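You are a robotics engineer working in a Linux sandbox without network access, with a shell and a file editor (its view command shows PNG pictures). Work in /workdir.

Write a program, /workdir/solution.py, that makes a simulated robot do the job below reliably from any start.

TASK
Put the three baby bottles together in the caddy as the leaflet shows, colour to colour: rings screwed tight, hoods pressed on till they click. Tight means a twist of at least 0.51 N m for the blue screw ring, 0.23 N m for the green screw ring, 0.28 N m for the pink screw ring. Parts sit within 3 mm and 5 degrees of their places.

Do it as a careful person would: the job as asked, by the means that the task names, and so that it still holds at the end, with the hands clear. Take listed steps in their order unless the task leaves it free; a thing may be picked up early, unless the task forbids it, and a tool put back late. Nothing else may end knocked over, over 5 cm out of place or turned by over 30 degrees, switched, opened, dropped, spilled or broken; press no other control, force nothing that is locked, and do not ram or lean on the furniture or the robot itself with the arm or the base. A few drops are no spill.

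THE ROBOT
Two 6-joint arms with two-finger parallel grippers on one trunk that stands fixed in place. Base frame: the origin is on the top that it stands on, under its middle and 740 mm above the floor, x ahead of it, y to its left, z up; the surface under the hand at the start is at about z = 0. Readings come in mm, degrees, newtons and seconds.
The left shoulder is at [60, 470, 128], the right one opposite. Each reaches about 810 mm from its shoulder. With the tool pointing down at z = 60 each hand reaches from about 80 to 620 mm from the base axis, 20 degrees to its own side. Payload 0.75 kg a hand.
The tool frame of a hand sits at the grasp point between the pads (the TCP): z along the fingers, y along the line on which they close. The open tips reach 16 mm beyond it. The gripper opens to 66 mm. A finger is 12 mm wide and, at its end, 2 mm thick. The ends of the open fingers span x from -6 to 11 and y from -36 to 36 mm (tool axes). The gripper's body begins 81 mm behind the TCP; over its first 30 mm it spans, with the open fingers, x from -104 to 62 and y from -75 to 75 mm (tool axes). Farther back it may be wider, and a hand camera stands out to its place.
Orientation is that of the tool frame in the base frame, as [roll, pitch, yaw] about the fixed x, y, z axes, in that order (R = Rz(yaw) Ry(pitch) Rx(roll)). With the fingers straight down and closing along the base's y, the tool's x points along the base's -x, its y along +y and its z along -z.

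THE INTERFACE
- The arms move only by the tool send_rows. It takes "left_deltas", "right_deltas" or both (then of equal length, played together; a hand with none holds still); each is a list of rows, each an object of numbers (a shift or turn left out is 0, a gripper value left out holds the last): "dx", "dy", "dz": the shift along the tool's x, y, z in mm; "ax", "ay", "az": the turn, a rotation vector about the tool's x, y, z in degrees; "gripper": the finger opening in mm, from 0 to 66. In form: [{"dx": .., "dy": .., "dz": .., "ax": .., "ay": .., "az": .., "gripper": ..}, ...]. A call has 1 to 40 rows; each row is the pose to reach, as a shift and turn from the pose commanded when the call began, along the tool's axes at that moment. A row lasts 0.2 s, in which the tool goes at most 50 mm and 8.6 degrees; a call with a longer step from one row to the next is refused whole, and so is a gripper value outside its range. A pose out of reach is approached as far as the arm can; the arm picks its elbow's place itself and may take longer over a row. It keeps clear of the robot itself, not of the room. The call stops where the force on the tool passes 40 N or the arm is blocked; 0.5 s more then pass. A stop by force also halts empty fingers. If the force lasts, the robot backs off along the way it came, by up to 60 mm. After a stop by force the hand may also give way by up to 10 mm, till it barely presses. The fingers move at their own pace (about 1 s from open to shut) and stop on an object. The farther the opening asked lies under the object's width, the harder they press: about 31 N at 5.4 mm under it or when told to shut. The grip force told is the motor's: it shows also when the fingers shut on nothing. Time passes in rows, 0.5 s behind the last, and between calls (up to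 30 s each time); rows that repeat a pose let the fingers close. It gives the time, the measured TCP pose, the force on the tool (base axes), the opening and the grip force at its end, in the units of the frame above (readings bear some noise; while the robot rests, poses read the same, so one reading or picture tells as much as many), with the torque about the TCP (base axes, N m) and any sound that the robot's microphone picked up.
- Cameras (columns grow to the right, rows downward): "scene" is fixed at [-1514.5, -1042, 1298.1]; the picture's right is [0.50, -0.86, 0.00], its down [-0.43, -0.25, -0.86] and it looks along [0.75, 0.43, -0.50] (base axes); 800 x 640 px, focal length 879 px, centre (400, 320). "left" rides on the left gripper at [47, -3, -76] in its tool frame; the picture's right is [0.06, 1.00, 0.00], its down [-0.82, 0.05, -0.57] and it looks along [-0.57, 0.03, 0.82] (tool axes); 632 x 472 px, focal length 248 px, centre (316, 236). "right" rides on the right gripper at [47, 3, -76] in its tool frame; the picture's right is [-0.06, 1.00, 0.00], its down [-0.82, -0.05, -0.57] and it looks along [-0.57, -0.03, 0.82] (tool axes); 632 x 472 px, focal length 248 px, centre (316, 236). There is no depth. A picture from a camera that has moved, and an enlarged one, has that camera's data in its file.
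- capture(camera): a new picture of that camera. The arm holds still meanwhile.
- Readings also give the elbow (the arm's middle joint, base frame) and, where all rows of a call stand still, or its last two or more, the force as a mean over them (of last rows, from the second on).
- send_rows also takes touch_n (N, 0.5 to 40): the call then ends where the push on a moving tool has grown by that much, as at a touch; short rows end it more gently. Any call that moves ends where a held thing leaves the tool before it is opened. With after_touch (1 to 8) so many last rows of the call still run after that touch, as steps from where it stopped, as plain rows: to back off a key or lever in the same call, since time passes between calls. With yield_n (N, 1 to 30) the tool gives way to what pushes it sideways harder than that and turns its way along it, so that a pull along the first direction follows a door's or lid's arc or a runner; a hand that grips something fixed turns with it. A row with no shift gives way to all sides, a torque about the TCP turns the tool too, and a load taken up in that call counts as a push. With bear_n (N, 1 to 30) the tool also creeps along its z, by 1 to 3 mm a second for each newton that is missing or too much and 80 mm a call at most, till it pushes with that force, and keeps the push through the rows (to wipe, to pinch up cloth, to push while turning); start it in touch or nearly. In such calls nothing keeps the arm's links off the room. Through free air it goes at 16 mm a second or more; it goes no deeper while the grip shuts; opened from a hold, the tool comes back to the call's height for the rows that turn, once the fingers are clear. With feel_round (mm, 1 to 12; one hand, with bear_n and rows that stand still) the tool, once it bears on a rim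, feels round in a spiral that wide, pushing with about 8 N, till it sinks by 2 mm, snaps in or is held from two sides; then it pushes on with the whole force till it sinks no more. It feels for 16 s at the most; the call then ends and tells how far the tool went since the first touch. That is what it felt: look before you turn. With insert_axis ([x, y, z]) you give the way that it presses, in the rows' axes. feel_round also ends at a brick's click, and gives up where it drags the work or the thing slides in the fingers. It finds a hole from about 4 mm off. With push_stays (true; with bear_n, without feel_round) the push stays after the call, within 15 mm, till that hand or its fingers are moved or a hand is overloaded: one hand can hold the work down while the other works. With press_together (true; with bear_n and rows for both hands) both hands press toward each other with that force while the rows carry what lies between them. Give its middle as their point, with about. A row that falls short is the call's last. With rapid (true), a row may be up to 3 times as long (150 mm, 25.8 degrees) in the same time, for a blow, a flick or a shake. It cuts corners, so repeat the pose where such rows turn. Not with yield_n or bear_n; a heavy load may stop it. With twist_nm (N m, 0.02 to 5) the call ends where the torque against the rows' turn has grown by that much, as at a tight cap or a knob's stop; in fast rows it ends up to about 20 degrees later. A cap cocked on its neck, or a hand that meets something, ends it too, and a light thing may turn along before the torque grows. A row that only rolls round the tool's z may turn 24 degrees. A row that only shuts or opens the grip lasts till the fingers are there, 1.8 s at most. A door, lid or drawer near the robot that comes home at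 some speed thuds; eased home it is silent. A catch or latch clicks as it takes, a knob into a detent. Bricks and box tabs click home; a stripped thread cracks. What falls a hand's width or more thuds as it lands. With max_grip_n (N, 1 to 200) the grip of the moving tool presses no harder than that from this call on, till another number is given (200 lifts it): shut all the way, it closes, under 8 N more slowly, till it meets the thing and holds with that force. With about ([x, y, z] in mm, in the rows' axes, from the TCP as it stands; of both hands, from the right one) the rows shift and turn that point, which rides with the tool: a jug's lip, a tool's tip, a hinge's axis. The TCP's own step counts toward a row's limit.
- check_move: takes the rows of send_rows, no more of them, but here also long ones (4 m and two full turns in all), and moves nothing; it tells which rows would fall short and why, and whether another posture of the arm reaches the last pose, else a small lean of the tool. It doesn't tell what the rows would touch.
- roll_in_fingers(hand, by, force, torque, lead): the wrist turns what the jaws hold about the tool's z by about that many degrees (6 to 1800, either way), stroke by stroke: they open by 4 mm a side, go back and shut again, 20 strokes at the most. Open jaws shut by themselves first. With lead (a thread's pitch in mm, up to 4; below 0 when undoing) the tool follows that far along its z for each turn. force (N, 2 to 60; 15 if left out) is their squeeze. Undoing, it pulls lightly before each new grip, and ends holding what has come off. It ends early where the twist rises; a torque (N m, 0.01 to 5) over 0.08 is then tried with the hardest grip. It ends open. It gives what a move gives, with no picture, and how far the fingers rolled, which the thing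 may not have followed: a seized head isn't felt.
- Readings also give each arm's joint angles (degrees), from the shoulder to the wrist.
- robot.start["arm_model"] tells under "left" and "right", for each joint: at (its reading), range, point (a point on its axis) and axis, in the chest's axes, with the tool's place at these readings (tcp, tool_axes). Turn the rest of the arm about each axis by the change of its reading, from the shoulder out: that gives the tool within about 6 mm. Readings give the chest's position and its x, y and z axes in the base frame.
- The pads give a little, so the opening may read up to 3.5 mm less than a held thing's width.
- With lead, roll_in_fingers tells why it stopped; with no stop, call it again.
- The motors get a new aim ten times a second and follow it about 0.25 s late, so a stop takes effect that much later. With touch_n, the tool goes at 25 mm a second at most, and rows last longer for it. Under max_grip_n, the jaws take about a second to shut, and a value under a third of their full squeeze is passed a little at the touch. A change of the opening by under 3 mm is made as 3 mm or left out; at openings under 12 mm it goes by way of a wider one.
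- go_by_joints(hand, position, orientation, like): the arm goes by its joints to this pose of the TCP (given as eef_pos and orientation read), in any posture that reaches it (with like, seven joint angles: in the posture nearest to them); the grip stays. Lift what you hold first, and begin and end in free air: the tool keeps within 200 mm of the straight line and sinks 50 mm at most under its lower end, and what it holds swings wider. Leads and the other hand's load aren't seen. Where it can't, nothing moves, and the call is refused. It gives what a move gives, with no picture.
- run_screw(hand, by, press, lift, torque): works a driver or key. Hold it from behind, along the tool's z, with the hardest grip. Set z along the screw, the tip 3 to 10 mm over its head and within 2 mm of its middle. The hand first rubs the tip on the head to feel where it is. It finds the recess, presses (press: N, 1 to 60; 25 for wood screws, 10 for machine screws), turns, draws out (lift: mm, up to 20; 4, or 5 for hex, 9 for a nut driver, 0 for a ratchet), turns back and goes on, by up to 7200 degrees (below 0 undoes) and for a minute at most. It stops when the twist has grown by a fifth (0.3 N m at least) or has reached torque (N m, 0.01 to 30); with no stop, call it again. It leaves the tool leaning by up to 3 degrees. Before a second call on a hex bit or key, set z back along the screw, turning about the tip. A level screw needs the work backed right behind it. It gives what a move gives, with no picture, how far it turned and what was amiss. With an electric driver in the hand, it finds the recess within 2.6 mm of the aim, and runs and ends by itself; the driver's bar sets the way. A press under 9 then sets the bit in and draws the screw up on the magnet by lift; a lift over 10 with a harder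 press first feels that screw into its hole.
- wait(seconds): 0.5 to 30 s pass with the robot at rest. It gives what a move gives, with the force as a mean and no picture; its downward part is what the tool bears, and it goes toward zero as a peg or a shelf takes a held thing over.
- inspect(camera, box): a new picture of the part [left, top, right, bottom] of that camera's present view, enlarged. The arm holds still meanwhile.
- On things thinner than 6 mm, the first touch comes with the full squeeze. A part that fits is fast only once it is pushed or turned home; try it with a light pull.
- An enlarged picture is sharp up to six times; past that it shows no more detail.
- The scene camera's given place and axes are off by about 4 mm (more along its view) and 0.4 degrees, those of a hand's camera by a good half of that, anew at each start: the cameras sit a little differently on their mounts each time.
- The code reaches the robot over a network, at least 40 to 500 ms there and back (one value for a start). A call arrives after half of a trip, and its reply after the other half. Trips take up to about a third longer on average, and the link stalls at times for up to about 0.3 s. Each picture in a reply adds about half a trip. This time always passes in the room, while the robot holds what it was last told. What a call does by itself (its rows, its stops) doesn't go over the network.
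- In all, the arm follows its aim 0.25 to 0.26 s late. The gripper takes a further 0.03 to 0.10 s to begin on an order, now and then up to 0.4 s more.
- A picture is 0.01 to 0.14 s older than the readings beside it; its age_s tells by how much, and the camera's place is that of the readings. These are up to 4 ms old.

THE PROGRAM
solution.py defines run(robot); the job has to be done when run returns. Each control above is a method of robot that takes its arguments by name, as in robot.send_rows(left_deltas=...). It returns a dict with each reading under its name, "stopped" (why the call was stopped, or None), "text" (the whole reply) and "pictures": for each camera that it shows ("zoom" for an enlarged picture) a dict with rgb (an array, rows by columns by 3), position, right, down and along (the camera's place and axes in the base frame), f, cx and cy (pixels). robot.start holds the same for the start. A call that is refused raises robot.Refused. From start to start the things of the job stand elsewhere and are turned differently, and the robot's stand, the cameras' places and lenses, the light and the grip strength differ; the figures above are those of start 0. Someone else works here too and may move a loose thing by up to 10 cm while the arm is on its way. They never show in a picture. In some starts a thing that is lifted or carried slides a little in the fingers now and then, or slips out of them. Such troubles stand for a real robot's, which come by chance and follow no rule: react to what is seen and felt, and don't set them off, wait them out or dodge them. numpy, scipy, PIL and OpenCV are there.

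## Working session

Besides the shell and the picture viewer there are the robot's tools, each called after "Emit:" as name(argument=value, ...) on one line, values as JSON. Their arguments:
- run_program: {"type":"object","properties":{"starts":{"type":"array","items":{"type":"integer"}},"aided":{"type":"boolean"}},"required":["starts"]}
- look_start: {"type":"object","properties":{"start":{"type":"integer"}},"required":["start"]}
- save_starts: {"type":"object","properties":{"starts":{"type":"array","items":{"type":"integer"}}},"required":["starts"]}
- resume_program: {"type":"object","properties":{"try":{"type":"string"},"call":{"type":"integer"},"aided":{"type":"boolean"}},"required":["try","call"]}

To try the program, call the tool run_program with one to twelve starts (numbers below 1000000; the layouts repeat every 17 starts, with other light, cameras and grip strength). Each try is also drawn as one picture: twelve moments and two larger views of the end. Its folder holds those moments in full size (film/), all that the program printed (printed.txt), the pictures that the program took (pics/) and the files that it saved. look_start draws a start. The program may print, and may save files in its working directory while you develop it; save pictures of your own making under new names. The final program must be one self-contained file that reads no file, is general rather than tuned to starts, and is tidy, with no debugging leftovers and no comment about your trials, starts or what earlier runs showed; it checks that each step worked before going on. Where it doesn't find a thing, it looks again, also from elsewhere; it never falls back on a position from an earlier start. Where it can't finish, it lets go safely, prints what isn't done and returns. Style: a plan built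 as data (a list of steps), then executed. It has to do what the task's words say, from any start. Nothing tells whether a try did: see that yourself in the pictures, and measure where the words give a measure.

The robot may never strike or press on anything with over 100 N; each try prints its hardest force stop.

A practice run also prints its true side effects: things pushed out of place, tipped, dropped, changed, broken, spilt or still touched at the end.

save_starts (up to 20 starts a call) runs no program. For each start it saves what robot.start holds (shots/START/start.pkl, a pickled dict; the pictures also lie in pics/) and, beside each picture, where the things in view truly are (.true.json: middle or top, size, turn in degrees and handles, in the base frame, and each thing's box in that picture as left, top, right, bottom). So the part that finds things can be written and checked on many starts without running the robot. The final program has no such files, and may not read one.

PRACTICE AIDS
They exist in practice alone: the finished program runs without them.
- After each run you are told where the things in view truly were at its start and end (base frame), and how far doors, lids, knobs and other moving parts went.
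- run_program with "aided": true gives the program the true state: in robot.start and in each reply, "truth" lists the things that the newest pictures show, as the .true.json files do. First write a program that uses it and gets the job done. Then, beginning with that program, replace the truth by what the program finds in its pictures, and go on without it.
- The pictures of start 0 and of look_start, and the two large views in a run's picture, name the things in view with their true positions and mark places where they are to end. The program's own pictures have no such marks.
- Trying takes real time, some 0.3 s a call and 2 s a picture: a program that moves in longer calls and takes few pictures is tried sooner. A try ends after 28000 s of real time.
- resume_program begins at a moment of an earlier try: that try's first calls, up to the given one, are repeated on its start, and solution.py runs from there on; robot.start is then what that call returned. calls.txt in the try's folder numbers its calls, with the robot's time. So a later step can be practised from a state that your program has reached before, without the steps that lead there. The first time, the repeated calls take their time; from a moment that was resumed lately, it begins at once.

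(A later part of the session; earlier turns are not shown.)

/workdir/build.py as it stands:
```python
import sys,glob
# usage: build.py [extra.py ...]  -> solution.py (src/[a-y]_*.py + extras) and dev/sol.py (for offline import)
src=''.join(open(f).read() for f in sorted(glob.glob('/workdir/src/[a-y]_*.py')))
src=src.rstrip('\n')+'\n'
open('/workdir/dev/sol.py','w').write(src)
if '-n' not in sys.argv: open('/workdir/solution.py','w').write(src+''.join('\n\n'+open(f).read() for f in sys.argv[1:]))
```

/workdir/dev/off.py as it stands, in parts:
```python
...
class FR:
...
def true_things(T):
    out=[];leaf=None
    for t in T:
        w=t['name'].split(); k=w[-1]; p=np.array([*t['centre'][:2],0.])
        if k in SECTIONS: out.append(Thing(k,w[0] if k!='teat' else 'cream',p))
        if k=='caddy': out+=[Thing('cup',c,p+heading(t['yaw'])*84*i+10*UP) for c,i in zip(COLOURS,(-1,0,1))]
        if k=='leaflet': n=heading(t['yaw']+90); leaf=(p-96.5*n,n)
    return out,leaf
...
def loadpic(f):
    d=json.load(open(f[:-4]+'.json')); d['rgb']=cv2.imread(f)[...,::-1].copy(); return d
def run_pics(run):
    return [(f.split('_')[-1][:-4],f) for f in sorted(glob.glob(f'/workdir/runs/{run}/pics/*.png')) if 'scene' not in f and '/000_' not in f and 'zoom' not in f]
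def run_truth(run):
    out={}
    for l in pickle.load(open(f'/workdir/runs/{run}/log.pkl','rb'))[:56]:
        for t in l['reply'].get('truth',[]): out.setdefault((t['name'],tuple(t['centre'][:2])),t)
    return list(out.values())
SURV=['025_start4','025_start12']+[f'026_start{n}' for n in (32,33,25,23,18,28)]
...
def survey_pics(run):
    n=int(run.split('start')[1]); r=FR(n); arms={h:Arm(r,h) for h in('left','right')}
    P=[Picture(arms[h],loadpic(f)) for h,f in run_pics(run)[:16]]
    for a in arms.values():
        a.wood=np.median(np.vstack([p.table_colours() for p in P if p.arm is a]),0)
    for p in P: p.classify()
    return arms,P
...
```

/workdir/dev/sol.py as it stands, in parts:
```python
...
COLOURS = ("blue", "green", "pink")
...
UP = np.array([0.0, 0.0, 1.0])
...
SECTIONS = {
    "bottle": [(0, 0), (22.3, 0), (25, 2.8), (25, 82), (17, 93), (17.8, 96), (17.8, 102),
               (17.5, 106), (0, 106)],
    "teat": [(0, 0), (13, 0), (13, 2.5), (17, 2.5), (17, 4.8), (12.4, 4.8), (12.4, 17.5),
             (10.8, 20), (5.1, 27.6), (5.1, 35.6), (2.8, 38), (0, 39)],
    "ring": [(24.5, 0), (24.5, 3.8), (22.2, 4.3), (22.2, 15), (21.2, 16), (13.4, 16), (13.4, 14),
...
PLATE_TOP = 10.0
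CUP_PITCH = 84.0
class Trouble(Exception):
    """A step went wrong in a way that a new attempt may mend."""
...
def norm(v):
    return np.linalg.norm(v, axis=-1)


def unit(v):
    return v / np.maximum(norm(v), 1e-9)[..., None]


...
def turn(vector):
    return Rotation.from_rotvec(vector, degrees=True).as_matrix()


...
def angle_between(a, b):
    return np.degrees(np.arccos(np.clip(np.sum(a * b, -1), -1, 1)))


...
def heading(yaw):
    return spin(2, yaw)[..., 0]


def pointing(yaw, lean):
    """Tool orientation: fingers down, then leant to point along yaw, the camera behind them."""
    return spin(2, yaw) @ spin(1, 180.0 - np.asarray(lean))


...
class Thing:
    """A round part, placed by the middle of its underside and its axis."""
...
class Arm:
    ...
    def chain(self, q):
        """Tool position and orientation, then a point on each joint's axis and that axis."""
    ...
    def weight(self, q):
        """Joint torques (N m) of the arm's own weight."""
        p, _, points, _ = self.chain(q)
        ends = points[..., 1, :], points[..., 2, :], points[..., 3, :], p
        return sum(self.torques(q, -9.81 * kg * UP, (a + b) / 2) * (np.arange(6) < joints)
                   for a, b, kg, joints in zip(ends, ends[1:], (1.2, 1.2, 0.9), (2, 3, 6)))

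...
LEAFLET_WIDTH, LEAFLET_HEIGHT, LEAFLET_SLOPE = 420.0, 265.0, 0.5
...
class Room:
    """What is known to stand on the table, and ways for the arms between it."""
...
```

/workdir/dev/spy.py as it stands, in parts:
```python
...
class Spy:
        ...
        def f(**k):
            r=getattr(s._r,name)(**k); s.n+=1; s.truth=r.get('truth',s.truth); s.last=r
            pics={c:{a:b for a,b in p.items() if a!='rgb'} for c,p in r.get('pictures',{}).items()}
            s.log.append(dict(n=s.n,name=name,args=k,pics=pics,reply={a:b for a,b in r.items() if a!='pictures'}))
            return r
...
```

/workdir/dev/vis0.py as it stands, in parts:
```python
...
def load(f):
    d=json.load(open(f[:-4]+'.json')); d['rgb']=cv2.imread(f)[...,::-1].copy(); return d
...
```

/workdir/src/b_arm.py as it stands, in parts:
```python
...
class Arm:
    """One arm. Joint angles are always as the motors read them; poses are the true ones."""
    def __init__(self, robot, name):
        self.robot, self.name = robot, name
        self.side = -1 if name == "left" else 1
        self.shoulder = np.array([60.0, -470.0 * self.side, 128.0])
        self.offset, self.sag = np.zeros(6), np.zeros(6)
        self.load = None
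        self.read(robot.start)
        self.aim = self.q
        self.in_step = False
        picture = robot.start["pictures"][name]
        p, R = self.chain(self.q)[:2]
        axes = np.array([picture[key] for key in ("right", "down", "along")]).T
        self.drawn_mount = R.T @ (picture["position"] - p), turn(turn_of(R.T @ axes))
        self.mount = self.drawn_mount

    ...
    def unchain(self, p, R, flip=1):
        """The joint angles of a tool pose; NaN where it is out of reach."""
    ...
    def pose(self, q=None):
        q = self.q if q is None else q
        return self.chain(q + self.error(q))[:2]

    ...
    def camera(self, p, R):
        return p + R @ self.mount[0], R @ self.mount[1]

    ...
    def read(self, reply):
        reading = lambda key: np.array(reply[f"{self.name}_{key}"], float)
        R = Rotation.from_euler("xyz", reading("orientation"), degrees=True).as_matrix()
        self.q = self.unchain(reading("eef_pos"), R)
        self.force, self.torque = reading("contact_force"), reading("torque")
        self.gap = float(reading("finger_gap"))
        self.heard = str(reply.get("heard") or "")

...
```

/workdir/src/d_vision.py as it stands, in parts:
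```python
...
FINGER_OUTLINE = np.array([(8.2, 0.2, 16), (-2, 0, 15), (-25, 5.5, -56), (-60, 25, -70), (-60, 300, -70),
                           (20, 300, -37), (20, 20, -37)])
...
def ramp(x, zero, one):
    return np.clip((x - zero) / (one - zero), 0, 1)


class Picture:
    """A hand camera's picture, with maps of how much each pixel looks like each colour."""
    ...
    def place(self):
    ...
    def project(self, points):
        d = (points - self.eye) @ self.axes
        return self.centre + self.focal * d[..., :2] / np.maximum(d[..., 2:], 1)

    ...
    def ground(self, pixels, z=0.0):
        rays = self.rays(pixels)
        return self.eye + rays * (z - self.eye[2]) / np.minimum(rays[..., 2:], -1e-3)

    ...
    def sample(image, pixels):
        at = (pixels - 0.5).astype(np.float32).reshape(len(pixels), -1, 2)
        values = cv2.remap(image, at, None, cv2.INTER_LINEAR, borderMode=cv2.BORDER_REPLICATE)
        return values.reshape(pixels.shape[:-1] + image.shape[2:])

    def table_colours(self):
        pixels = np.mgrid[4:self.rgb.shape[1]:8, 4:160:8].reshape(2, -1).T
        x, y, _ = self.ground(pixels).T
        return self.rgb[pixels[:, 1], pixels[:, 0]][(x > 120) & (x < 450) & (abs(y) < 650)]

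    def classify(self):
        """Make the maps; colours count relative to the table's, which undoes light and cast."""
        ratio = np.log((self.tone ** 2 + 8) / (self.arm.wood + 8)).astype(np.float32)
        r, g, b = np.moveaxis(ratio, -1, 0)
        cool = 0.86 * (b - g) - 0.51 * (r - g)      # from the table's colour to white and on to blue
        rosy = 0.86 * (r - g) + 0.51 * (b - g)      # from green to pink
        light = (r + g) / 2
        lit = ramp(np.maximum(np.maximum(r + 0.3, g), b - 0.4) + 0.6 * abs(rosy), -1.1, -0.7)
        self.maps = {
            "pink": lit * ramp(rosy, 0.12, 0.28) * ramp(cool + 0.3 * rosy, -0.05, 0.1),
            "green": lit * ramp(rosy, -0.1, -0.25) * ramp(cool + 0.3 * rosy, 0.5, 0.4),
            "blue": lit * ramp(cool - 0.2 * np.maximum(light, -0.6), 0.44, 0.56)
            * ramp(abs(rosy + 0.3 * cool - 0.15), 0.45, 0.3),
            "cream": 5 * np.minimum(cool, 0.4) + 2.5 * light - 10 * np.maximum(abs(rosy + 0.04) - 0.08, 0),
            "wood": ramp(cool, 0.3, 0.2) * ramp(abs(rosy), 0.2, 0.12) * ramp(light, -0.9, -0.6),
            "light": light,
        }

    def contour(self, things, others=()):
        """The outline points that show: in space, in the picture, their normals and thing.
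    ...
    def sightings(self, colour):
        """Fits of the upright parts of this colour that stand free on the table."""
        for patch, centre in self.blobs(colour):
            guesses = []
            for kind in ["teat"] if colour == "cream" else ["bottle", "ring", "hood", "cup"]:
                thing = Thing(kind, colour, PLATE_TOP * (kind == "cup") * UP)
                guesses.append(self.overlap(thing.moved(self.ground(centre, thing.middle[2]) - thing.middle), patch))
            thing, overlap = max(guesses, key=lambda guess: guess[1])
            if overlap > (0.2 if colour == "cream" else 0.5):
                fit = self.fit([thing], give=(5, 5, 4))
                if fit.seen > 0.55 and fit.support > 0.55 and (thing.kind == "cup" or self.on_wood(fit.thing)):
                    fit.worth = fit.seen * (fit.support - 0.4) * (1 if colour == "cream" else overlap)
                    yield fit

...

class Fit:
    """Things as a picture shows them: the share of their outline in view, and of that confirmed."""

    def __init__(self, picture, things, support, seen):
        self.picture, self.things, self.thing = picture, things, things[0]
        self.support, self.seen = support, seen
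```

View /workdir/pics/v.png

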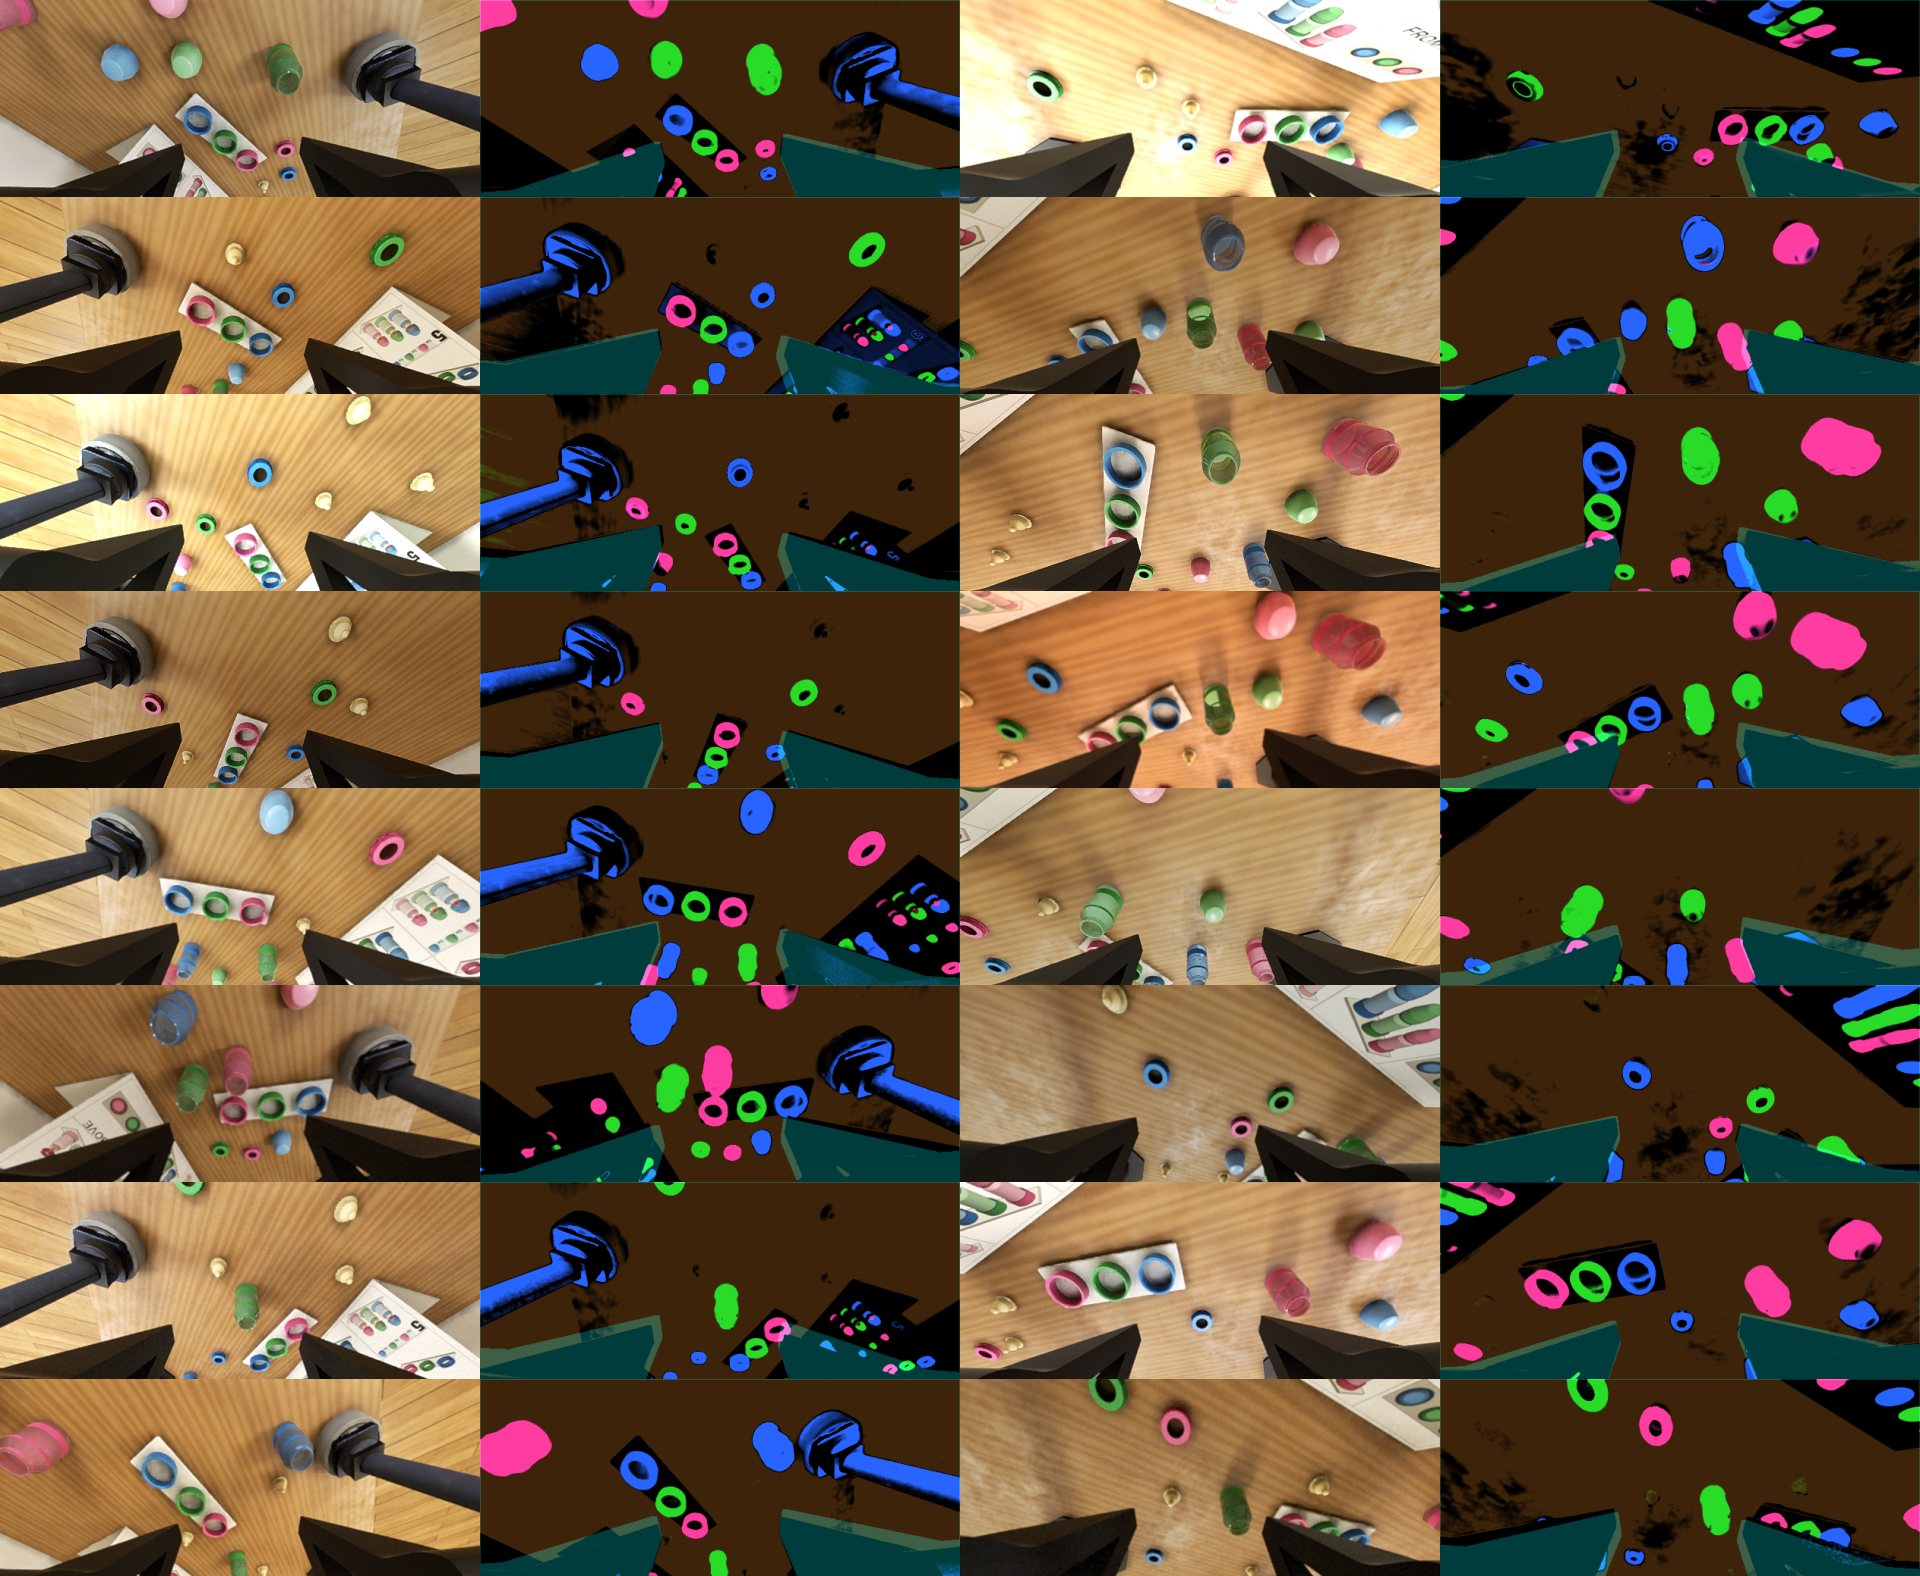

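```bash
cd /workdir/src; python3 - <<'E'
s=open('d_vision.py').read()
a=s.index('    def table_colours'); b=s.index('        self.maps = {')
s=s[:a]+'''    def tints(self):
        """Each pixel's colour relative to the table's, which undoes the light and the cast."""
        r, g, b = np.moveaxis(np.log((self.tone ** 2 + 8) / (self.arm.wood + 8), dtype=np.float32), -1, 0)
        cool = 0.86 * (b - g) - 0.51 * (r - g)      # from the table's colour to white and on to blue
        rosy = 0.86 * (r - g) + 0.51 * (b - g)      # from green to pink
        return cool / self.arm.vividness, rosy / self.arm.vividness, (r + g) / 2

    def classify(self):
        cool, rosy, light = self.tints()
        lit = ramp(light + 0.5 * np.maximum(cool - 0.5, 0) + abs(rosy), -1.2, -0.8)
'''+s[b:]
s=s.replace("np.maximum(light, -0.6), 0.44, 0.56)","np.maximum(light, -0.3), 0.44, 0.56)")
a=s.index('            thing, overlap = max(guesses'); b=s.index('class Fit:')
s=s[:a]+'''            fits = []
            for thing, overlap in guesses:
                if overlap > max(0.75 * max(o for _, o in guesses), 0.2 if colour == "cream" else 0.5):
                    fit = self.fit([thing], give=(5, 5, 4))
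                    fit.worth = fit.seen * (fit.support - 0.4) * (0.8 if colour == "cream" else overlap)
                    if fit.seen > 0.55 and fit.support > 0.55 and self.plausible(fit.thing):
                        fits.append(fit)
            if fits:
                yield max(fits, key=lambda fit: fit.worth)

    def plausible(self, thing):
        """Whether it has wood around it, unlike a drawing, and a teat no colour in it."""
        _, pixels, normals, _, _ = self.contour([thing])
        if thing.kind == "teat" and any(
                self.sample(self.maps[c], pixels - 2 * normals).mean() > 0.15 for c in COLOURS):
            return False
        return thing.kind == "cup" or self.sample(self.maps["wood"], pixels + 6 * normals).mean() > 0.4


'''+s[b:]
open('d_vision.py','w').write(s)
s=open('b_arm.py').read()
s=s.replace('''        self.load = None
''','''        self.wood, self.vividness = None, 1.0       # how its camera shows colours
        self.load = None
''')
s=s.replace("return p + R @ self.mount[0], R @ self.mount[1]","return p + R @ self.mount[0], R @ self.mount[1]")
open('b_arm.py','w').write(s)
open('e_survey.py','w').write('''

# ---------------------------------------------------------------- the survey of the table

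# Seen from the arm's foot: bearing toward the middle, distance, height, the tool's yaw and lean.
VIEWS = [(70, 290, 270, 0, -14), (68, 330, 330, 0, 15), (62, 400, 340, 70, 0), (50, 330, 380, -70, 14),
         (35, 450, 340, 20, 15), (25, 420, 290, 140, 12), (0, 380, 350, -10, 22), (-5, 280, 270, 0, -14)]
# Likely errors: joint offsets, their growth with the load, the camera's shift and turn on its mount.
ARM_DOUBT = np.repeat([1.7, 0.15, 2.5, 0.3], [6, 6, 3, 3])


def view_posture(arm, view):
    bearing, distance, height, yaw, lean = view
    return arm.unchain(arm.shoulder * [1, 1, 0] + distance * heading(arm.side * bearing) + height * UP,
                       pointing(arm.side * (bearing + yaw), lean))


def learn_colours(arm, pictures):
    """Note how this arm's camera shows the table and white things."""
    pixels = np.mgrid[4:pictures[0].rgb.shape[1]:8, 4:160:8].reshape(2, -1).T
    at = tuple(pixels.T[::-1])
    arm.wood = np.median(np.vstack([p.rgb[at][abs(p.ground(pixels)[:, 0] - 285) < 165] for p in pictures]), 0)
    cool, rosy, light = np.concatenate([np.array(p.tints())[:, p.hidden == 0] for p in pictures], 1)
    white = (cool > 0.2) & (abs(rosy) < 0.15) & (light > -0.4)
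    arm.vividness *= np.clip(np.median((cool - 0.2 * light)[white]) / 0.36, 0.7, 1.4)


def finger_tips(pictures):
    """The pixels of the open fingers' upper corners, from what is dark in all the pictures."""
    light = np.median([p.maps["light"] for p in pictures], 0)
    first = pictures[0]
    for side in (-1, 1):
        corner = (FINGER_OUTLINE[0] + [0, first.gap / 2, 0]) * [1, side, 1]
        start = first.project(first.tool[0] + first.tool[1] @ corner)
        pixels = start + np.moveaxis(np.mgrid[-25:25:0.25, -25:25:0.25], 0, -1)
        dark = (first.sample(light, pixels) < -0.7).astype(np.uint8)
        pixels = pixels[cv2.morphologyEx(dark, cv2.MORPH_OPEN, np.ones((5, 5))) > 0]
        if len(pixels):
            yield corner, pixels[np.argmin(pixels @ [side, 1])]


def calibrate(arms, pictures, things, matches):
    """Adjust the arms' errors and the things' places until all pictures agree.

    A match is a thing with the fit that a picture gave for it."""
    tips = [list(finger_tips([p for p in pictures if p.arm is arm])) for arm in arms]
    shot = np.array([pictures.index(fit.picture) for _, fit in matches])
    which = np.array([things.index(thing) for thing, _ in matches])
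    seen = np.array([unit(fit.thing.middle - fit.picture.eye) @ fit.picture.axes for _, fit in matches])
    trust = np.array([fit.seen ** 3 * fit.support for _, fit in matches])[:, None]
    owner = np.array([arms.index(p.arm) for p in pictures])
    postures = np.array([p.q for p in pictures])
    middles = np.array([t.middle for t in things])
    cups = [i for i, t in enumerate(things) if t.kind == "cup"]
    sizes = np.cumsum([2 * len(ARM_DOUBT), 2 * len(things)])

    def apply(x):
        errors, shifts, wobble = np.split(x, sizes)
        for arm, error in zip(arms, errors.reshape(2, -1) * ARM_DOUBT):
            arm.offset, arm.sag, shift, twist = np.split(error, [6, 12, 15])
            arm.mount = arm.drawn_mount[0] + shift, turn(twist) @ arm.drawn_mount[1]
        return 100 * np.insert(shifts.reshape(-1, 2), 2, 0, 1), 0.12 * wobble.reshape(-1, 6)

    def misses(x, blur):
        shifts, wobble = apply(x)
        eyes, axes, out = np.zeros((len(pictures), 3)), np.zeros((len(pictures), 3, 3)), [x]
        for index, arm in enumerate(arms):
            mine = owner == index
            eyes[mine], axes[mine] = arm.camera(*arm.pose(postures[mine] + wobble[mine]))
            camera = pictures[np.argmax(mine)]
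            for corner, pixel in tips[index]:
                d = (corner - arm.mount[0]) @ arm.mount[1]
                out.append(camera.centre + camera.focal * d[:2] / d[2] - pixel)
        places = middles + shifts
        miss = trust * (np.einsum("ij,ijk->ik", unit(places[which] - eyes[shot]), axes[shot]) - seen) / blur
        size = norm(miss)[:, None] + 1e-9
        out.append((miss / size * 2 * np.sqrt(np.log1p(size ** 2 / 4))).ravel())
        blue, green, pink = places[cups]
        out += [2 * (blue + pink - 2 * green), [2 * (norm(pink - blue) - 2 * CUP_PITCH)]]
        return np.concatenate(out)

    x = np.zeros(sizes[-1] + 6 * len(pictures))
    for blur in (0.04, 0.008, 0.002):
        x = least_squares(misses, x, args=(blur,), max_nfev=10).x
    for thing, shift in zip(things, apply(x)[0]):
        thing.base = thing.base + shift
    for picture in pictures:
        picture.place()


def densest(fits, radius):
    """The sightings that lie together with the greatest worth."""
    groups = [[f for f in fits if norm(f.thing.base - centre.thing.base) < radius] for centre in fits]
    return max(groups, key=lambda group: sum(f.worth for f in group), default=[])


def mean_thing(fits):
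    weights = [f.worth / norm(f.thing.base - f.picture.eye) ** 2 for f in fits]
    spot = np.average([f.thing.base for f in fits], 0, weights)
    kind, colour = fits[0].thing.kind, fits[0].thing.colour
    return Thing(kind, colour, [*spot[:2], PLATE_TOP * (kind == "cup")])


def find_coloured(pictures):
    """The cups, bottles, rings and hoods, with the sightings that back them."""
    things, matches = [], []
    for colour in COLOURS:
        fits = [fit for picture in pictures for fit in picture.sightings(colour)]
        for kind in ("cup", "bottle", "ring", "hood"):
            group = densest([f for f in fits if f.thing.kind == kind], 60)
            if group:
                things.append(mean_thing(group))
                matches += [(things[-1], fit) for fit in group]
    worth = lambda thing: sum(fit.worth for t, fit in matches if t is thing)
    cups = sorted((t for t in things if t.kind == "cup"), key=worth)
    if len(cups) < 2:
        raise Trouble("the caddy is not in sight")
    (i, a), (j, b) = ((COLOURS.index(t.colour), t) for t in cups[-2:])
    third = Thing("cup", COLOURS[3 - i - j], a.base + (b.base - a.base) * (3 - 2 * i - j) / (j - i))
    cups = sorted([a, b, third], key=lambda t: COLOURS.index(t.colour))
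    things = cups + [t for t in things if t.kind != "cup"]
    return things, [(thing, fit) for thing, fit in matches if thing in things]


def find_teats(pictures, others, count):
    fits, teats = [fit for picture in pictures for fit in picture.sightings("cream")], []
    while len(teats) < count:
        fits = [f for f in fits if all(norm((f.thing.base - t.base)[:2]) > 45 for t in others + teats)]
        if not fits:
            break
        teats.append(mean_thing(densest(fits, 15)))
    return teats


def find_leaflet(pictures):
    """The leaflet's foot: a line with wood before and beside it, and none seen behind it."""
    spots = np.insert(np.moveaxis(np.mgrid[340:700:5, -600:600:5], 0, -1), 2, 0, -1)
    wood = np.zeros(spots.shape[:2], np.float32)
    for picture in pictures:
        pixels = picture.project(spots)
        vote = np.where(picture.sample(picture.maps["wood"], pixels) > 0.5, 1.0, -0.2)
        wood += vote * (picture.sample(picture.hidden, pixels) == 0)
    wood = np.sign(wood)
    cells = np.insert(np.moveaxis(np.mgrid[-110:111:5, -270:271:5], 0, -1), 2, 0, -1)
    options = []
    for yaw in range(-20, 21):
        depth, aside = cells @ heading(yaw), abs(cells @ heading(yaw + 90)) - LEAFLET_WIDTH / 2
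        pattern = np.where((depth > 0) & (aside < 0), -1.0, 1.0) * ((abs(depth) < 40) & (aside < 45))
        score = cv2.filter2D(wood, -1, pattern, borderType=cv2.BORDER_CONSTANT)[:54]
        options.append((score.max(), yaw, np.unravel_index(score.argmax(), score.shape)))
    _, yaw, cell = max(options)
    return spots[cell].astype(float), heading(yaw)


def survey(room, pictures):
    """Calibrate the arms and note where everything stands."""
    for arm in room.arms:
        learn_colours(arm, [p for p in pictures if p.arm is arm])
    for picture in pictures:
        picture.classify()
    things, matches = find_coloured(pictures)
    calibrate(room.arms, pictures, things, matches)
    things += find_teats(pictures, things, 3)
    fits = [(thing, picture.fit([thing], [t for t in things if t is not thing], give=(3, 3, 3)))
            for picture in pictures for thing in things if norm(thing.base - picture.eye) < 750]
    calibrate(room.arms, pictures, things, [(t, f) for t, f in fits if f.seen > 0.55 and f.support > 0.55])
    room.things, room.leaflet, room.floor = things, find_leaflet(pictures), -12.0
''')
s=open('../dev/off.py').read()
s=s.replace('''        a.wood=np.median(np.vstack([p.table_colours() for p in P if p.arm is a]),0)''','''        learn_colours(a,[p for p in P if p.arm is a])''')
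open('../dev/off.py','w').write(s)
E
cd ../dev; python3 ../build.py -n; cat > t2.py <<'E'
import sys,time; sys.path.insert(0,'/workdir/dev')
from off import *
np.set_printoptions(precision=2)
for run in (sys.argv[1:] or SURV):
    n=int(run.split('start')[1]); r=FR(n); arms={h:Arm(r,h) for h in('left','right')}
    P=[Picture(arms[h],loadpic(f)) for h,f in run_pics(run)[:16]]
    room=Room(list(arms.values())); t0=time.time(); survey(room,P)
    T,leaf=true_things(run_truth(run))
    E=np.array([min([(o.base-t.base)[:2] for o in room.things if (o.kind,o.colour)==(t.kind,t.colour)],key=norm,default=[999,999]) for t in T])
    print(run,round(time.time()-t0),len(room.things),'mean',E.mean(0).round(1),'max',norm(E).max().round(1),T[norm(E).argmax()],'spread',norm(E-E.mean(0)).mean().round(1),'leaf',(room.leaflet[0]-leaf[0]).round(),angle_between(leaf[1],room.leaflet[1]).round())
    for a in room.arms: print('   ',a.offset,a.sag,a.mount[0]-a.drawn_mount[0])
    pickle.dump((dict((h,(a.offset,a.sag,a.mount,a.wood,a.vividness)) for h,a in arms.items()),room.things,room.leaflet),open(f'/tmp/cal_{run}.pkl','wb'))
E
python3 t2.py
```

```text
025_start4 21 15 mean [-2.  -3.9] max 6.0 teat spread 0.9 leaf [ 2. -2.  0.] 0.0
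    [-1.56  0.43 -0.2   6.09  0.2   0.7 ] [-0.   -0.03 -0.02 -0.01  0.02  0.  ] [-1.66 -0.15  5.68]
    [ 0.5  -0.27  0.2  -2.21  0.27  1.66] [0.   0.02 0.01 0.01 0.01 0.  ] [ 2.06 -0.12 -4.77]
025_start12 20 15 mean [-2.5 -2.8] max 6.1 pink hood spread 1.8 leaf [-1. -2.  0.] 0.0
    [ 0.7   0.12 -0.35 -1.37  0.11  1.65] [ 0.   -0.01  0.01 -0.   -0.02  0.  ] [-0.69 -1.99  1.23]
    [ 0.73 -0.11  0.58 -2.47  0.15  1.8 ] [-0.   -0.    0.02 -0.   -0.02  0.  ] [-1.67 -0.11  2.33]
026_start32 17 15 mean [-3.4  0.4] max 5.1 blue hood spread 0.7 leaf [-3.  1.  0.] 0.0
    [-0.25 -0.63  0.58  0.5   0.42 -1.33] [-0.    0.05  0.01  0.01  0.01  0.  ] [-1.69 -2.09 -1.5 ]
    [ 0.04 -0.01  0.28  0.12  0.68 -1.32] [ 0.    0.01 -0.01  0.   -0.   -0.  ] [-0.25 -2.05  1.89]
026_start33 18 15 mean [-5.5 -0.8] max 7.9 blue hood spread 1.5 leaf [-2.  1.  0.] 1.0
    [-0.86 -0.74  0.59  2.32  0.68  4.26] [ 0.    0.02  0.01  0.01  0.02 -0.  ] [-1.6  -0.66 -0.38]
    [-0.01  0.05  0.15 -0.65  2.07 -2.63] [ 0.   -0.02 -0.01  0.    0.02 -0.  ] [ 1.66 -2.07  1.1 ]
026_start25 23 15 mean [-0.  -4.3] max 7.5 pink hood spread 3.0 leaf [ 3. -2.  0.] 1.0
    [-0.5  -0.49  0.09  3.06 -1.79  2.52] [-0.    0.02  0.03  0.02  0.08 -0.  ] [-1.42 -0.6   1.69]
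    [-0.46  0.22  0.19 -0.32  1.91 -1.33] [-0.   -0.04  0.01  0.02  0.07  0.  ] [ 4.41 -0.37 -0.48]
026_start23 21 15 mean [-1.5  0.8] max 3.2 teat spread 0.8 leaf [-0. -2.  0.] 1.0
    [ 1.02  0.46 -0.57 -2.98  1.38 -2.15] [ 0.   -0.   -0.01 -0.    0.03  0.  ] [ 1.31  0.72 -3.88]
    [ 0.72  0.22 -0.63 -1.45  0.17 -3.68] [0.   0.   0.   0.   0.01 0.  ] [-4.68  1.5   4.85]
026_start18 20 15 mean [ 5.3 -1.7] max 7.0 pink ring spread 1.0 leaf [8. 1. 0.] 0.0
    [ 0.47  0.04  0.22 -0.88 -2.48 -2.55] [ 0.   -0.02  0.01  0.    0.   -0.  ] [1.73 1.98 5.13]
    [ 0.12  0.31 -0.06 -1.01 -1.19 -1.65] [-0.   -0.04 -0.01 -0.01 -0.    0.  ] [ 1.68 -0.69 -2.14]
026_start28 23 15 mean [ 1.4 -0.3] max 3.5 green ring spread 1.3 leaf [2. 1. 0.] 0.0
    [-0.54 -0.67  0.31  1.46 -0.65  1.23] [0.   0.04 0.01 0.02 0.05 0.  ] [-3.92  0.31  1.81]
    [-1.62 -0.61  0.74  4.27  0.03  2.41] [ 0.    0.   -0.01 -0.01  0.04 -0.  ] [ 4.15  0.39 -2.64]
```

```bash
cd /workdir/dev; cat > t3.py <<'E'
import sys,time; sys.path.insert(0,'/workdir/dev')
from off import *
import sol
np.set_printoptions(precision=2)
DATA={}
for run in SURV:
    n=int(run.split('start')[1]); r=FR(n); arms={h:Arm(r,h) for h in('left','right')}
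    cal,things,leaf=pickle.load(open(f'/tmp/cal_{run}.pkl','rb'))
    for h,a in arms.items(): a.offset,a.sag,a.mount,a.wood,a.vividness=cal[h]
    P=[Picture(arms[h],loadpic(f)) for h,f in run_pics(run)[:16]]
    for p in P: p.classify()
    T,_=true_things(run_truth(run))
    M=[]
    for ip,p in enumerate(P):
        for it,t in enumerate(things):
            if norm(t.base-p.eye)>750: continue
            f=p.fit([t],[o for o in things if o is not t],give=(3,3,3))
            if f.seen>.8 and f.support>.6: M.append((ip,it,unit(f.thing.middle-p.eye)@p.axes,norm(p.project(f.thing.middle)-p.project(t.middle)),f.thing.base[2]-t.base[2],t.kind,norm(f.thing.base-p.eye)))
    print(run,len(M),np.percentile([m[3] for m in M],[50,80,95,100]),{k:round(float(np.median([m[4] for m in M if m[5]==k])),1) for k in SECTIONS})
    truth=np.array([min([o for o in T if (o.kind,o.colour)==(t.kind,t.colour)],key=lambda o:norm(o.base-t.base)).middle for t in things])
    DATA[run]=dict(M=M,q=[p.q for p in P],who=[p.arm.name for p in P],truth=truth,tips={h:list(finger_tips([p for p in P if p.arm is a])) for h,a in arms.items()},f={p.arm.name:p.focal for p in P})
pickle.dump(DATA,open('/tmp/badata.pkl','wb'))
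r=FR(25); print(r.start['arm_model']['left'],r.start['chest position'],r.start['chest axes'])
E
python3 t3.py
```

```text
025_start4 78 [0.37 0.57 0.83 1.6 ] {'bottle': -1.5, 'teat': 0.1, 'ring': -0.9, 'hood': -0.2, 'cup': -2.2}
025_start12 71 [0.27 0.4  0.61 1.39] {'bottle': -0.8, 'teat': 0.0, 'ring': -0.6, 'hood': 0.1, 'cup': -1.0}
026_start32 83 [0.44 0.67 0.98 1.35] {'bottle': -1.4, 'teat': 0.1, 'ring': -1.2, 'hood': -0.3, 'cup': -0.9}
026_start33 80 [0.43 0.67 1.1  1.43] {'bottle': -1.7, 'teat': 0.1, 'ring': -1.1, 'hood': -0.1, 'cup': -1.0}
026_start25 86 [0.91 1.23 1.92 2.32] {'bottle': -1.5, 'teat': 0.4, 'ring': -1.3, 'hood': -0.2, 'cup': -1.3}
026_start23 82 [0.41 0.69 0.93 1.6 ] {'bottle': -0.9, 'teat': -0.1, 'ring': -1.4, 'hood': 0.0, 'cup': -0.4}
026_start18 84 [0.37 0.58 0.94 1.11] {'bottle': -1.5, 'teat': 0.1, 'ring': -1.4, 'hood': -0.3, 'cup': -0.8}
026_start28 76 [0.52 0.76 1.6  2.59] {'bottle': -0.9, 'teat': 0.2, 'ring': -1.7, 'hood': -0.2, 'cup': -2.2}
{'at': [49.4, 2.08, 0.0, 78.69, -0.05, 99.95, 49.29], 'range': [[-175.0, 175.0], [-104.0, 70.0], [0.0, 0.0], [2.0, 178.0], [-175.0, 175.0], [-105.0, 126.0], [-175.0, 175.0]], 'point': [[60.0, 470.0, -48.0], [60.0, 470.0, 0.0], [60.0, 470.0, 0.0], [105.8, 416.5, 297.7], [234.3, 266.6, 329.7], [298.5, 191.7, 345.8], [297.7, 192.8, 241.0]], 'axis': [[0.0, 0.0, -1.0], [0.7593, 0.6508, 0.0], [0.0, 0.0, 0.0], [0.7593, 0.6508, 0.0], [-0.6423, 0.7495, -0.1603], [0.7592, 0.6509, 0.0008], [0.0076, -0.0101, 0.9999]], 'slides': [False, False, False, False, False, False, False], 'tcp': [297.1, 193.7, 146.0], 'tool_axes': [[-1.0, 0.001, 0.0068], [0.001, 0.9999, 0.0101], [-0.0068, 0.0101, -0.9999]]} [0.0, 0.1, 127.9] [[1.0, 0.0, 0.0], [0.0, 1.0, 0.0], [0.0, 0.0, 1.0]]
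```

```bash
cd /workdir/dev; cat > t4.py <<'E'
import sys,time; sys.path.insert(0,'/workdir/dev')
from off import *
np.set_printoptions(precision=2)
DATA=pickle.load(open('/tmp/badata.pkl','rb'))
def solve(run,on,show=False):
    D=DATA[run]; n=int(run.split('start')[1]); r=FR(n); tot=0
    for h in('left','right'):
        a=Arm(r,h); idx=[i for i,w in enumerate(D['who']) if w==h]; Q=np.array([D['q'][i] for i in idx])
        M=[m for m in D['M'] if m[0] in idx]; sh=np.array([idx.index(m[0]) for m in M]); P=D['truth'][[m[1] for m in M]]; S=np.array([m[2] for m in M])
        way=np.sign(np.diff(np.vstack([Q[0]-[10,0,0,0,0,0],Q]),axis=0))
        G={'off':[2]*6,'sag':[.15]*6,'ms':[2.5]*3,'mt':[.3]*3,'base':[4]*3,'tilt':[.3]*2,'len':[2]*2,'f':[.01],'k':[.01],'back':[.2]*6,'scale':[.005]*6,'wob':[.12]*48}
        sg=np.concatenate([np.array(v)*(k in on) for k,v in G.items()]); cut=np.cumsum([len(v) for v in G.values()])[:-1]; act=sg>0
        def un(y): x=np.zeros(len(sg)); x[act]=y; return dict(zip(G,np.split(x*sg,cut)))
        def res(y):
            g=un(y); q=Q+g['off']+g['sag']*a.weight(Q)+g['back']*way+g['scale']*(Q-Q.mean(0))+g['wob'].reshape(8,6)
            p,R,pts,_=a.chain(q); p=p+g['len'][0]*unit(pts[:,2]-pts[:,1])+g['len'][1]*unit(pts[:,3]-pts[:,2])
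            Tt=turn(np.r_[g['tilt'],0]); p=a.shoulder+(p-a.shoulder)@Tt.T+g['base']; R=Tt@R
            m0=a.drawn_mount[0]+g['ms']; m1=turn(g['mt'])@a.drawn_mount[1]; eye=p+R@m0; ax=R@m1
            d=np.einsum('ij,ijk->ik',P-eye[sh],ax[sh]); u=d[:,:2]/d[:,2:]; u=u*(1+g['f']+g['k']*(u**2).sum(1)[:,None])
            e=(unit(np.c_[u,np.ones(len(u))])-S)/np.hypot(.0012,.35/norm(d))[:,None]
            t=[316*np.array([1,236/316])+D['f'][h]*(1+g['f'])*d[:2]/d[2]-px for c,px in D['tips'][h] for d in[(c-m0)@m1]]
            return np.r_[y,e.ravel(),np.ravel(t)]
        s=least_squares(res,np.zeros(act.sum()),loss='soft_l1',f_scale=2,max_nfev=20); tot+=s.cost
        if show: print(run,h,round(s.cost),len(M),{k:v.round(3 if k in('f','k','scale') else 2).tolist() for k,v in un(s.x).items() if k in show})
    return round(tot)
B=['off','sag','ms','mt']
for ex in ([],['base'],['base','tilt'],['base','len'],['base','f'],['base','k'],['base','back'],['base','scale'],['base','wob']):
    print(ex,[solve(run,B+ex) for run in SURV])
for run in SURV: solve(run,B+['base','tilt','back','f'],['base','tilt','back','f','sag'])
E
python3 t4.py
```

```text
[] [173, 116, 158, 285, 268, 101, 220, 149]
['base'] [42, 28, 52, 52, 95, 53, 54, 74]
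['base', 'tilt'] [37, 25, 35, 49, 86, 46, 51, 60]
['base', 'len'] [41, 27, 51, 52, 93, 53, 50, 73]
['base', 'f'] [39, 28, 51, 52, 92, 52, 54, 69]
['base', 'k'] [41, 28, 51, 52, 95, 52, 53, 70]
['base', 'back'] [37, 25, 45, 48, 63, 47, 49, 69]
['base', 'scale'] [40, 26, 49, 50, 75, 49, 51, 72]
['base', 'wob'] [33, 21, 32, 42, 47, 42, 41, 56]
025_start4 left 19 43 {'sag': [-0.0, -0.06, -0.02, -0.01, 0.03, 0.0], 'base': [-0.81, 5.74, 0.6], 'tilt': [-0.15, -0.35], 'f': [0.004], 'back': [-0.02, 0.04, -0.02, 0.06, 0.0, -0.05]}
025_start4 right 13 35 {'sag': [0.0, 0.03, -0.02, -0.03, 0.07, 0.0], 'base': [2.41, 2.38, 1.24], 'tilt': [-0.1, 0.14], 'f': [-0.004], 'back': [-0.01, -0.03, -0.02, 0.0, 0.02, -0.02]}
025_start12 left 7 33 {'sag': [-0.0, 0.0, 0.02, 0.01, -0.02, 0.0], 'base': [0.95, -1.0, -0.58], 'tilt': [-0.06, 0.19], 'f': [-0.001], 'back': [-0.01, 0.01, -0.01, -0.01, 0.0, 0.07]}
025_start12 right 14 38 {'sag': [0.0, -0.04, -0.03, -0.06, 0.03, 0.0], 'base': [4.11, 2.71, 0.74], 'tilt': [-0.19, -0.16], 'f': [0.003], 'back': [-0.04, 0.07, -0.04, -0.01, -0.0, -0.09]}
026_start32 left 9 34 {'sag': [-0.0, -0.0, -0.02, -0.01, -0.06, -0.0], 'base': [3.2, 0.87, -2.05], 'tilt': [-0.12, -0.12], 'f': [-0.003], 'back': [0.02, 0.02, -0.0, 0.03, 0.03, 0.03]}
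026_start32 right 23 49 {'sag': [-0.0, 0.06, 0.0, 0.01, -0.04, 0.0], 'base': [2.71, -1.82, 0.56], 'tilt': [-0.12, -0.51], 'f': [0.0], 'back': [0.02, -0.06, 0.02, 0.0, -0.0, 0.01]}
026_start33 left 14 35 {'sag': [-0.0, 0.0, 0.01, -0.02, 0.05, -0.0], 'base': [3.12, 1.97, -1.92], 'tilt': [-0.17, 0.02], 'f': [-0.001], 'back': [-0.01, 0.02, -0.01, 0.01, -0.01, -0.05]}
026_start33 right 32 45 {'sag': [-0.0, 0.04, 0.01, -0.02, -0.01, 0.0], 'base': [6.81, -1.66, 1.44], 'tilt': [-0.03, -0.19], 'f': [0.001], 'back': [-0.01, -0.05, -0.02, -0.02, -0.05, -0.07]}
026_start25 left 26 45 {'sag': [0.0, 0.05, -0.02, 0.07, 0.2, -0.0], 'base': [-4.77, 2.05, -1.69], 'tilt': [-0.18, 0.42], 'f': [-0.003], 'back': [-0.06, -0.15, -0.1, -0.02, -0.03, -0.14]}
026_start25 right 25 41 {'sag': [0.0, -0.03, 0.01, 0.14, -0.01, 0.0], 'base': [4.67, -0.22, 0.58], 'tilt': [-0.32, 0.31], 'f': [0.002], 'back': [-0.13, -0.15, -0.13, 0.04, -0.03, -0.11]}
026_start23 left 17 44 {'sag': [0.0, 0.01, -0.02, 0.03, 0.06, -0.0], 'base': [2.73, -2.31, -2.8], 'tilt': [-0.06, -0.13], 'f': [0.0], 'back': [-0.0, -0.01, 0.0, -0.02, -0.04, -0.02]}
026_start23 right 27 38 {'sag': [-0.0, 0.04, -0.01, 0.0, 0.01, 0.0], 'base': [0.24, 2.51, -0.26], 'tilt': [-0.07, 0.45], 'f': [-0.0], 'back': [-0.01, -0.02, -0.01, 0.01, -0.06, -0.03]}
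026_start18 left 21 41 {'sag': [0.0, 0.01, 0.03, -0.03, 0.1, 0.0], 'base': [-5.33, -0.23, -0.77], 'tilt': [0.09, 0.31], 'f': [0.001], 'back': [0.02, -0.04, 0.02, -0.02, -0.01, -0.01]}
026_start18 right 25 43 {'sag': [-0.0, -0.05, -0.13, -0.03, 0.02, -0.0], 'base': [-4.38, 1.36, 0.76], 'tilt': [0.06, -0.07], 'f': [0.0], 'back': [0.01, 0.01, -0.05, -0.02, -0.02, 0.01]}
026_start28 left 23 38 {'sag': [-0.0, -0.02, 0.03, 0.02, 0.05, -0.0], 'base': [-2.22, 1.79, -2.2], 'tilt': [-0.04, 0.23], 'f': [-0.004], 'back': [0.01, 0.03, 0.01, 0.05, 0.02, -0.01]}
026_start28 right 32 38 {'sag': [-0.0, -0.04, -0.07, 0.0, 0.14, 0.0], 'base': [-0.51, -4.66, -0.52], 'tilt': [0.1, -0.5], 'f': [0.005], 'back': [-0.01, 0.07, -0.01, 0.0, 0.03, -0.04]}
```

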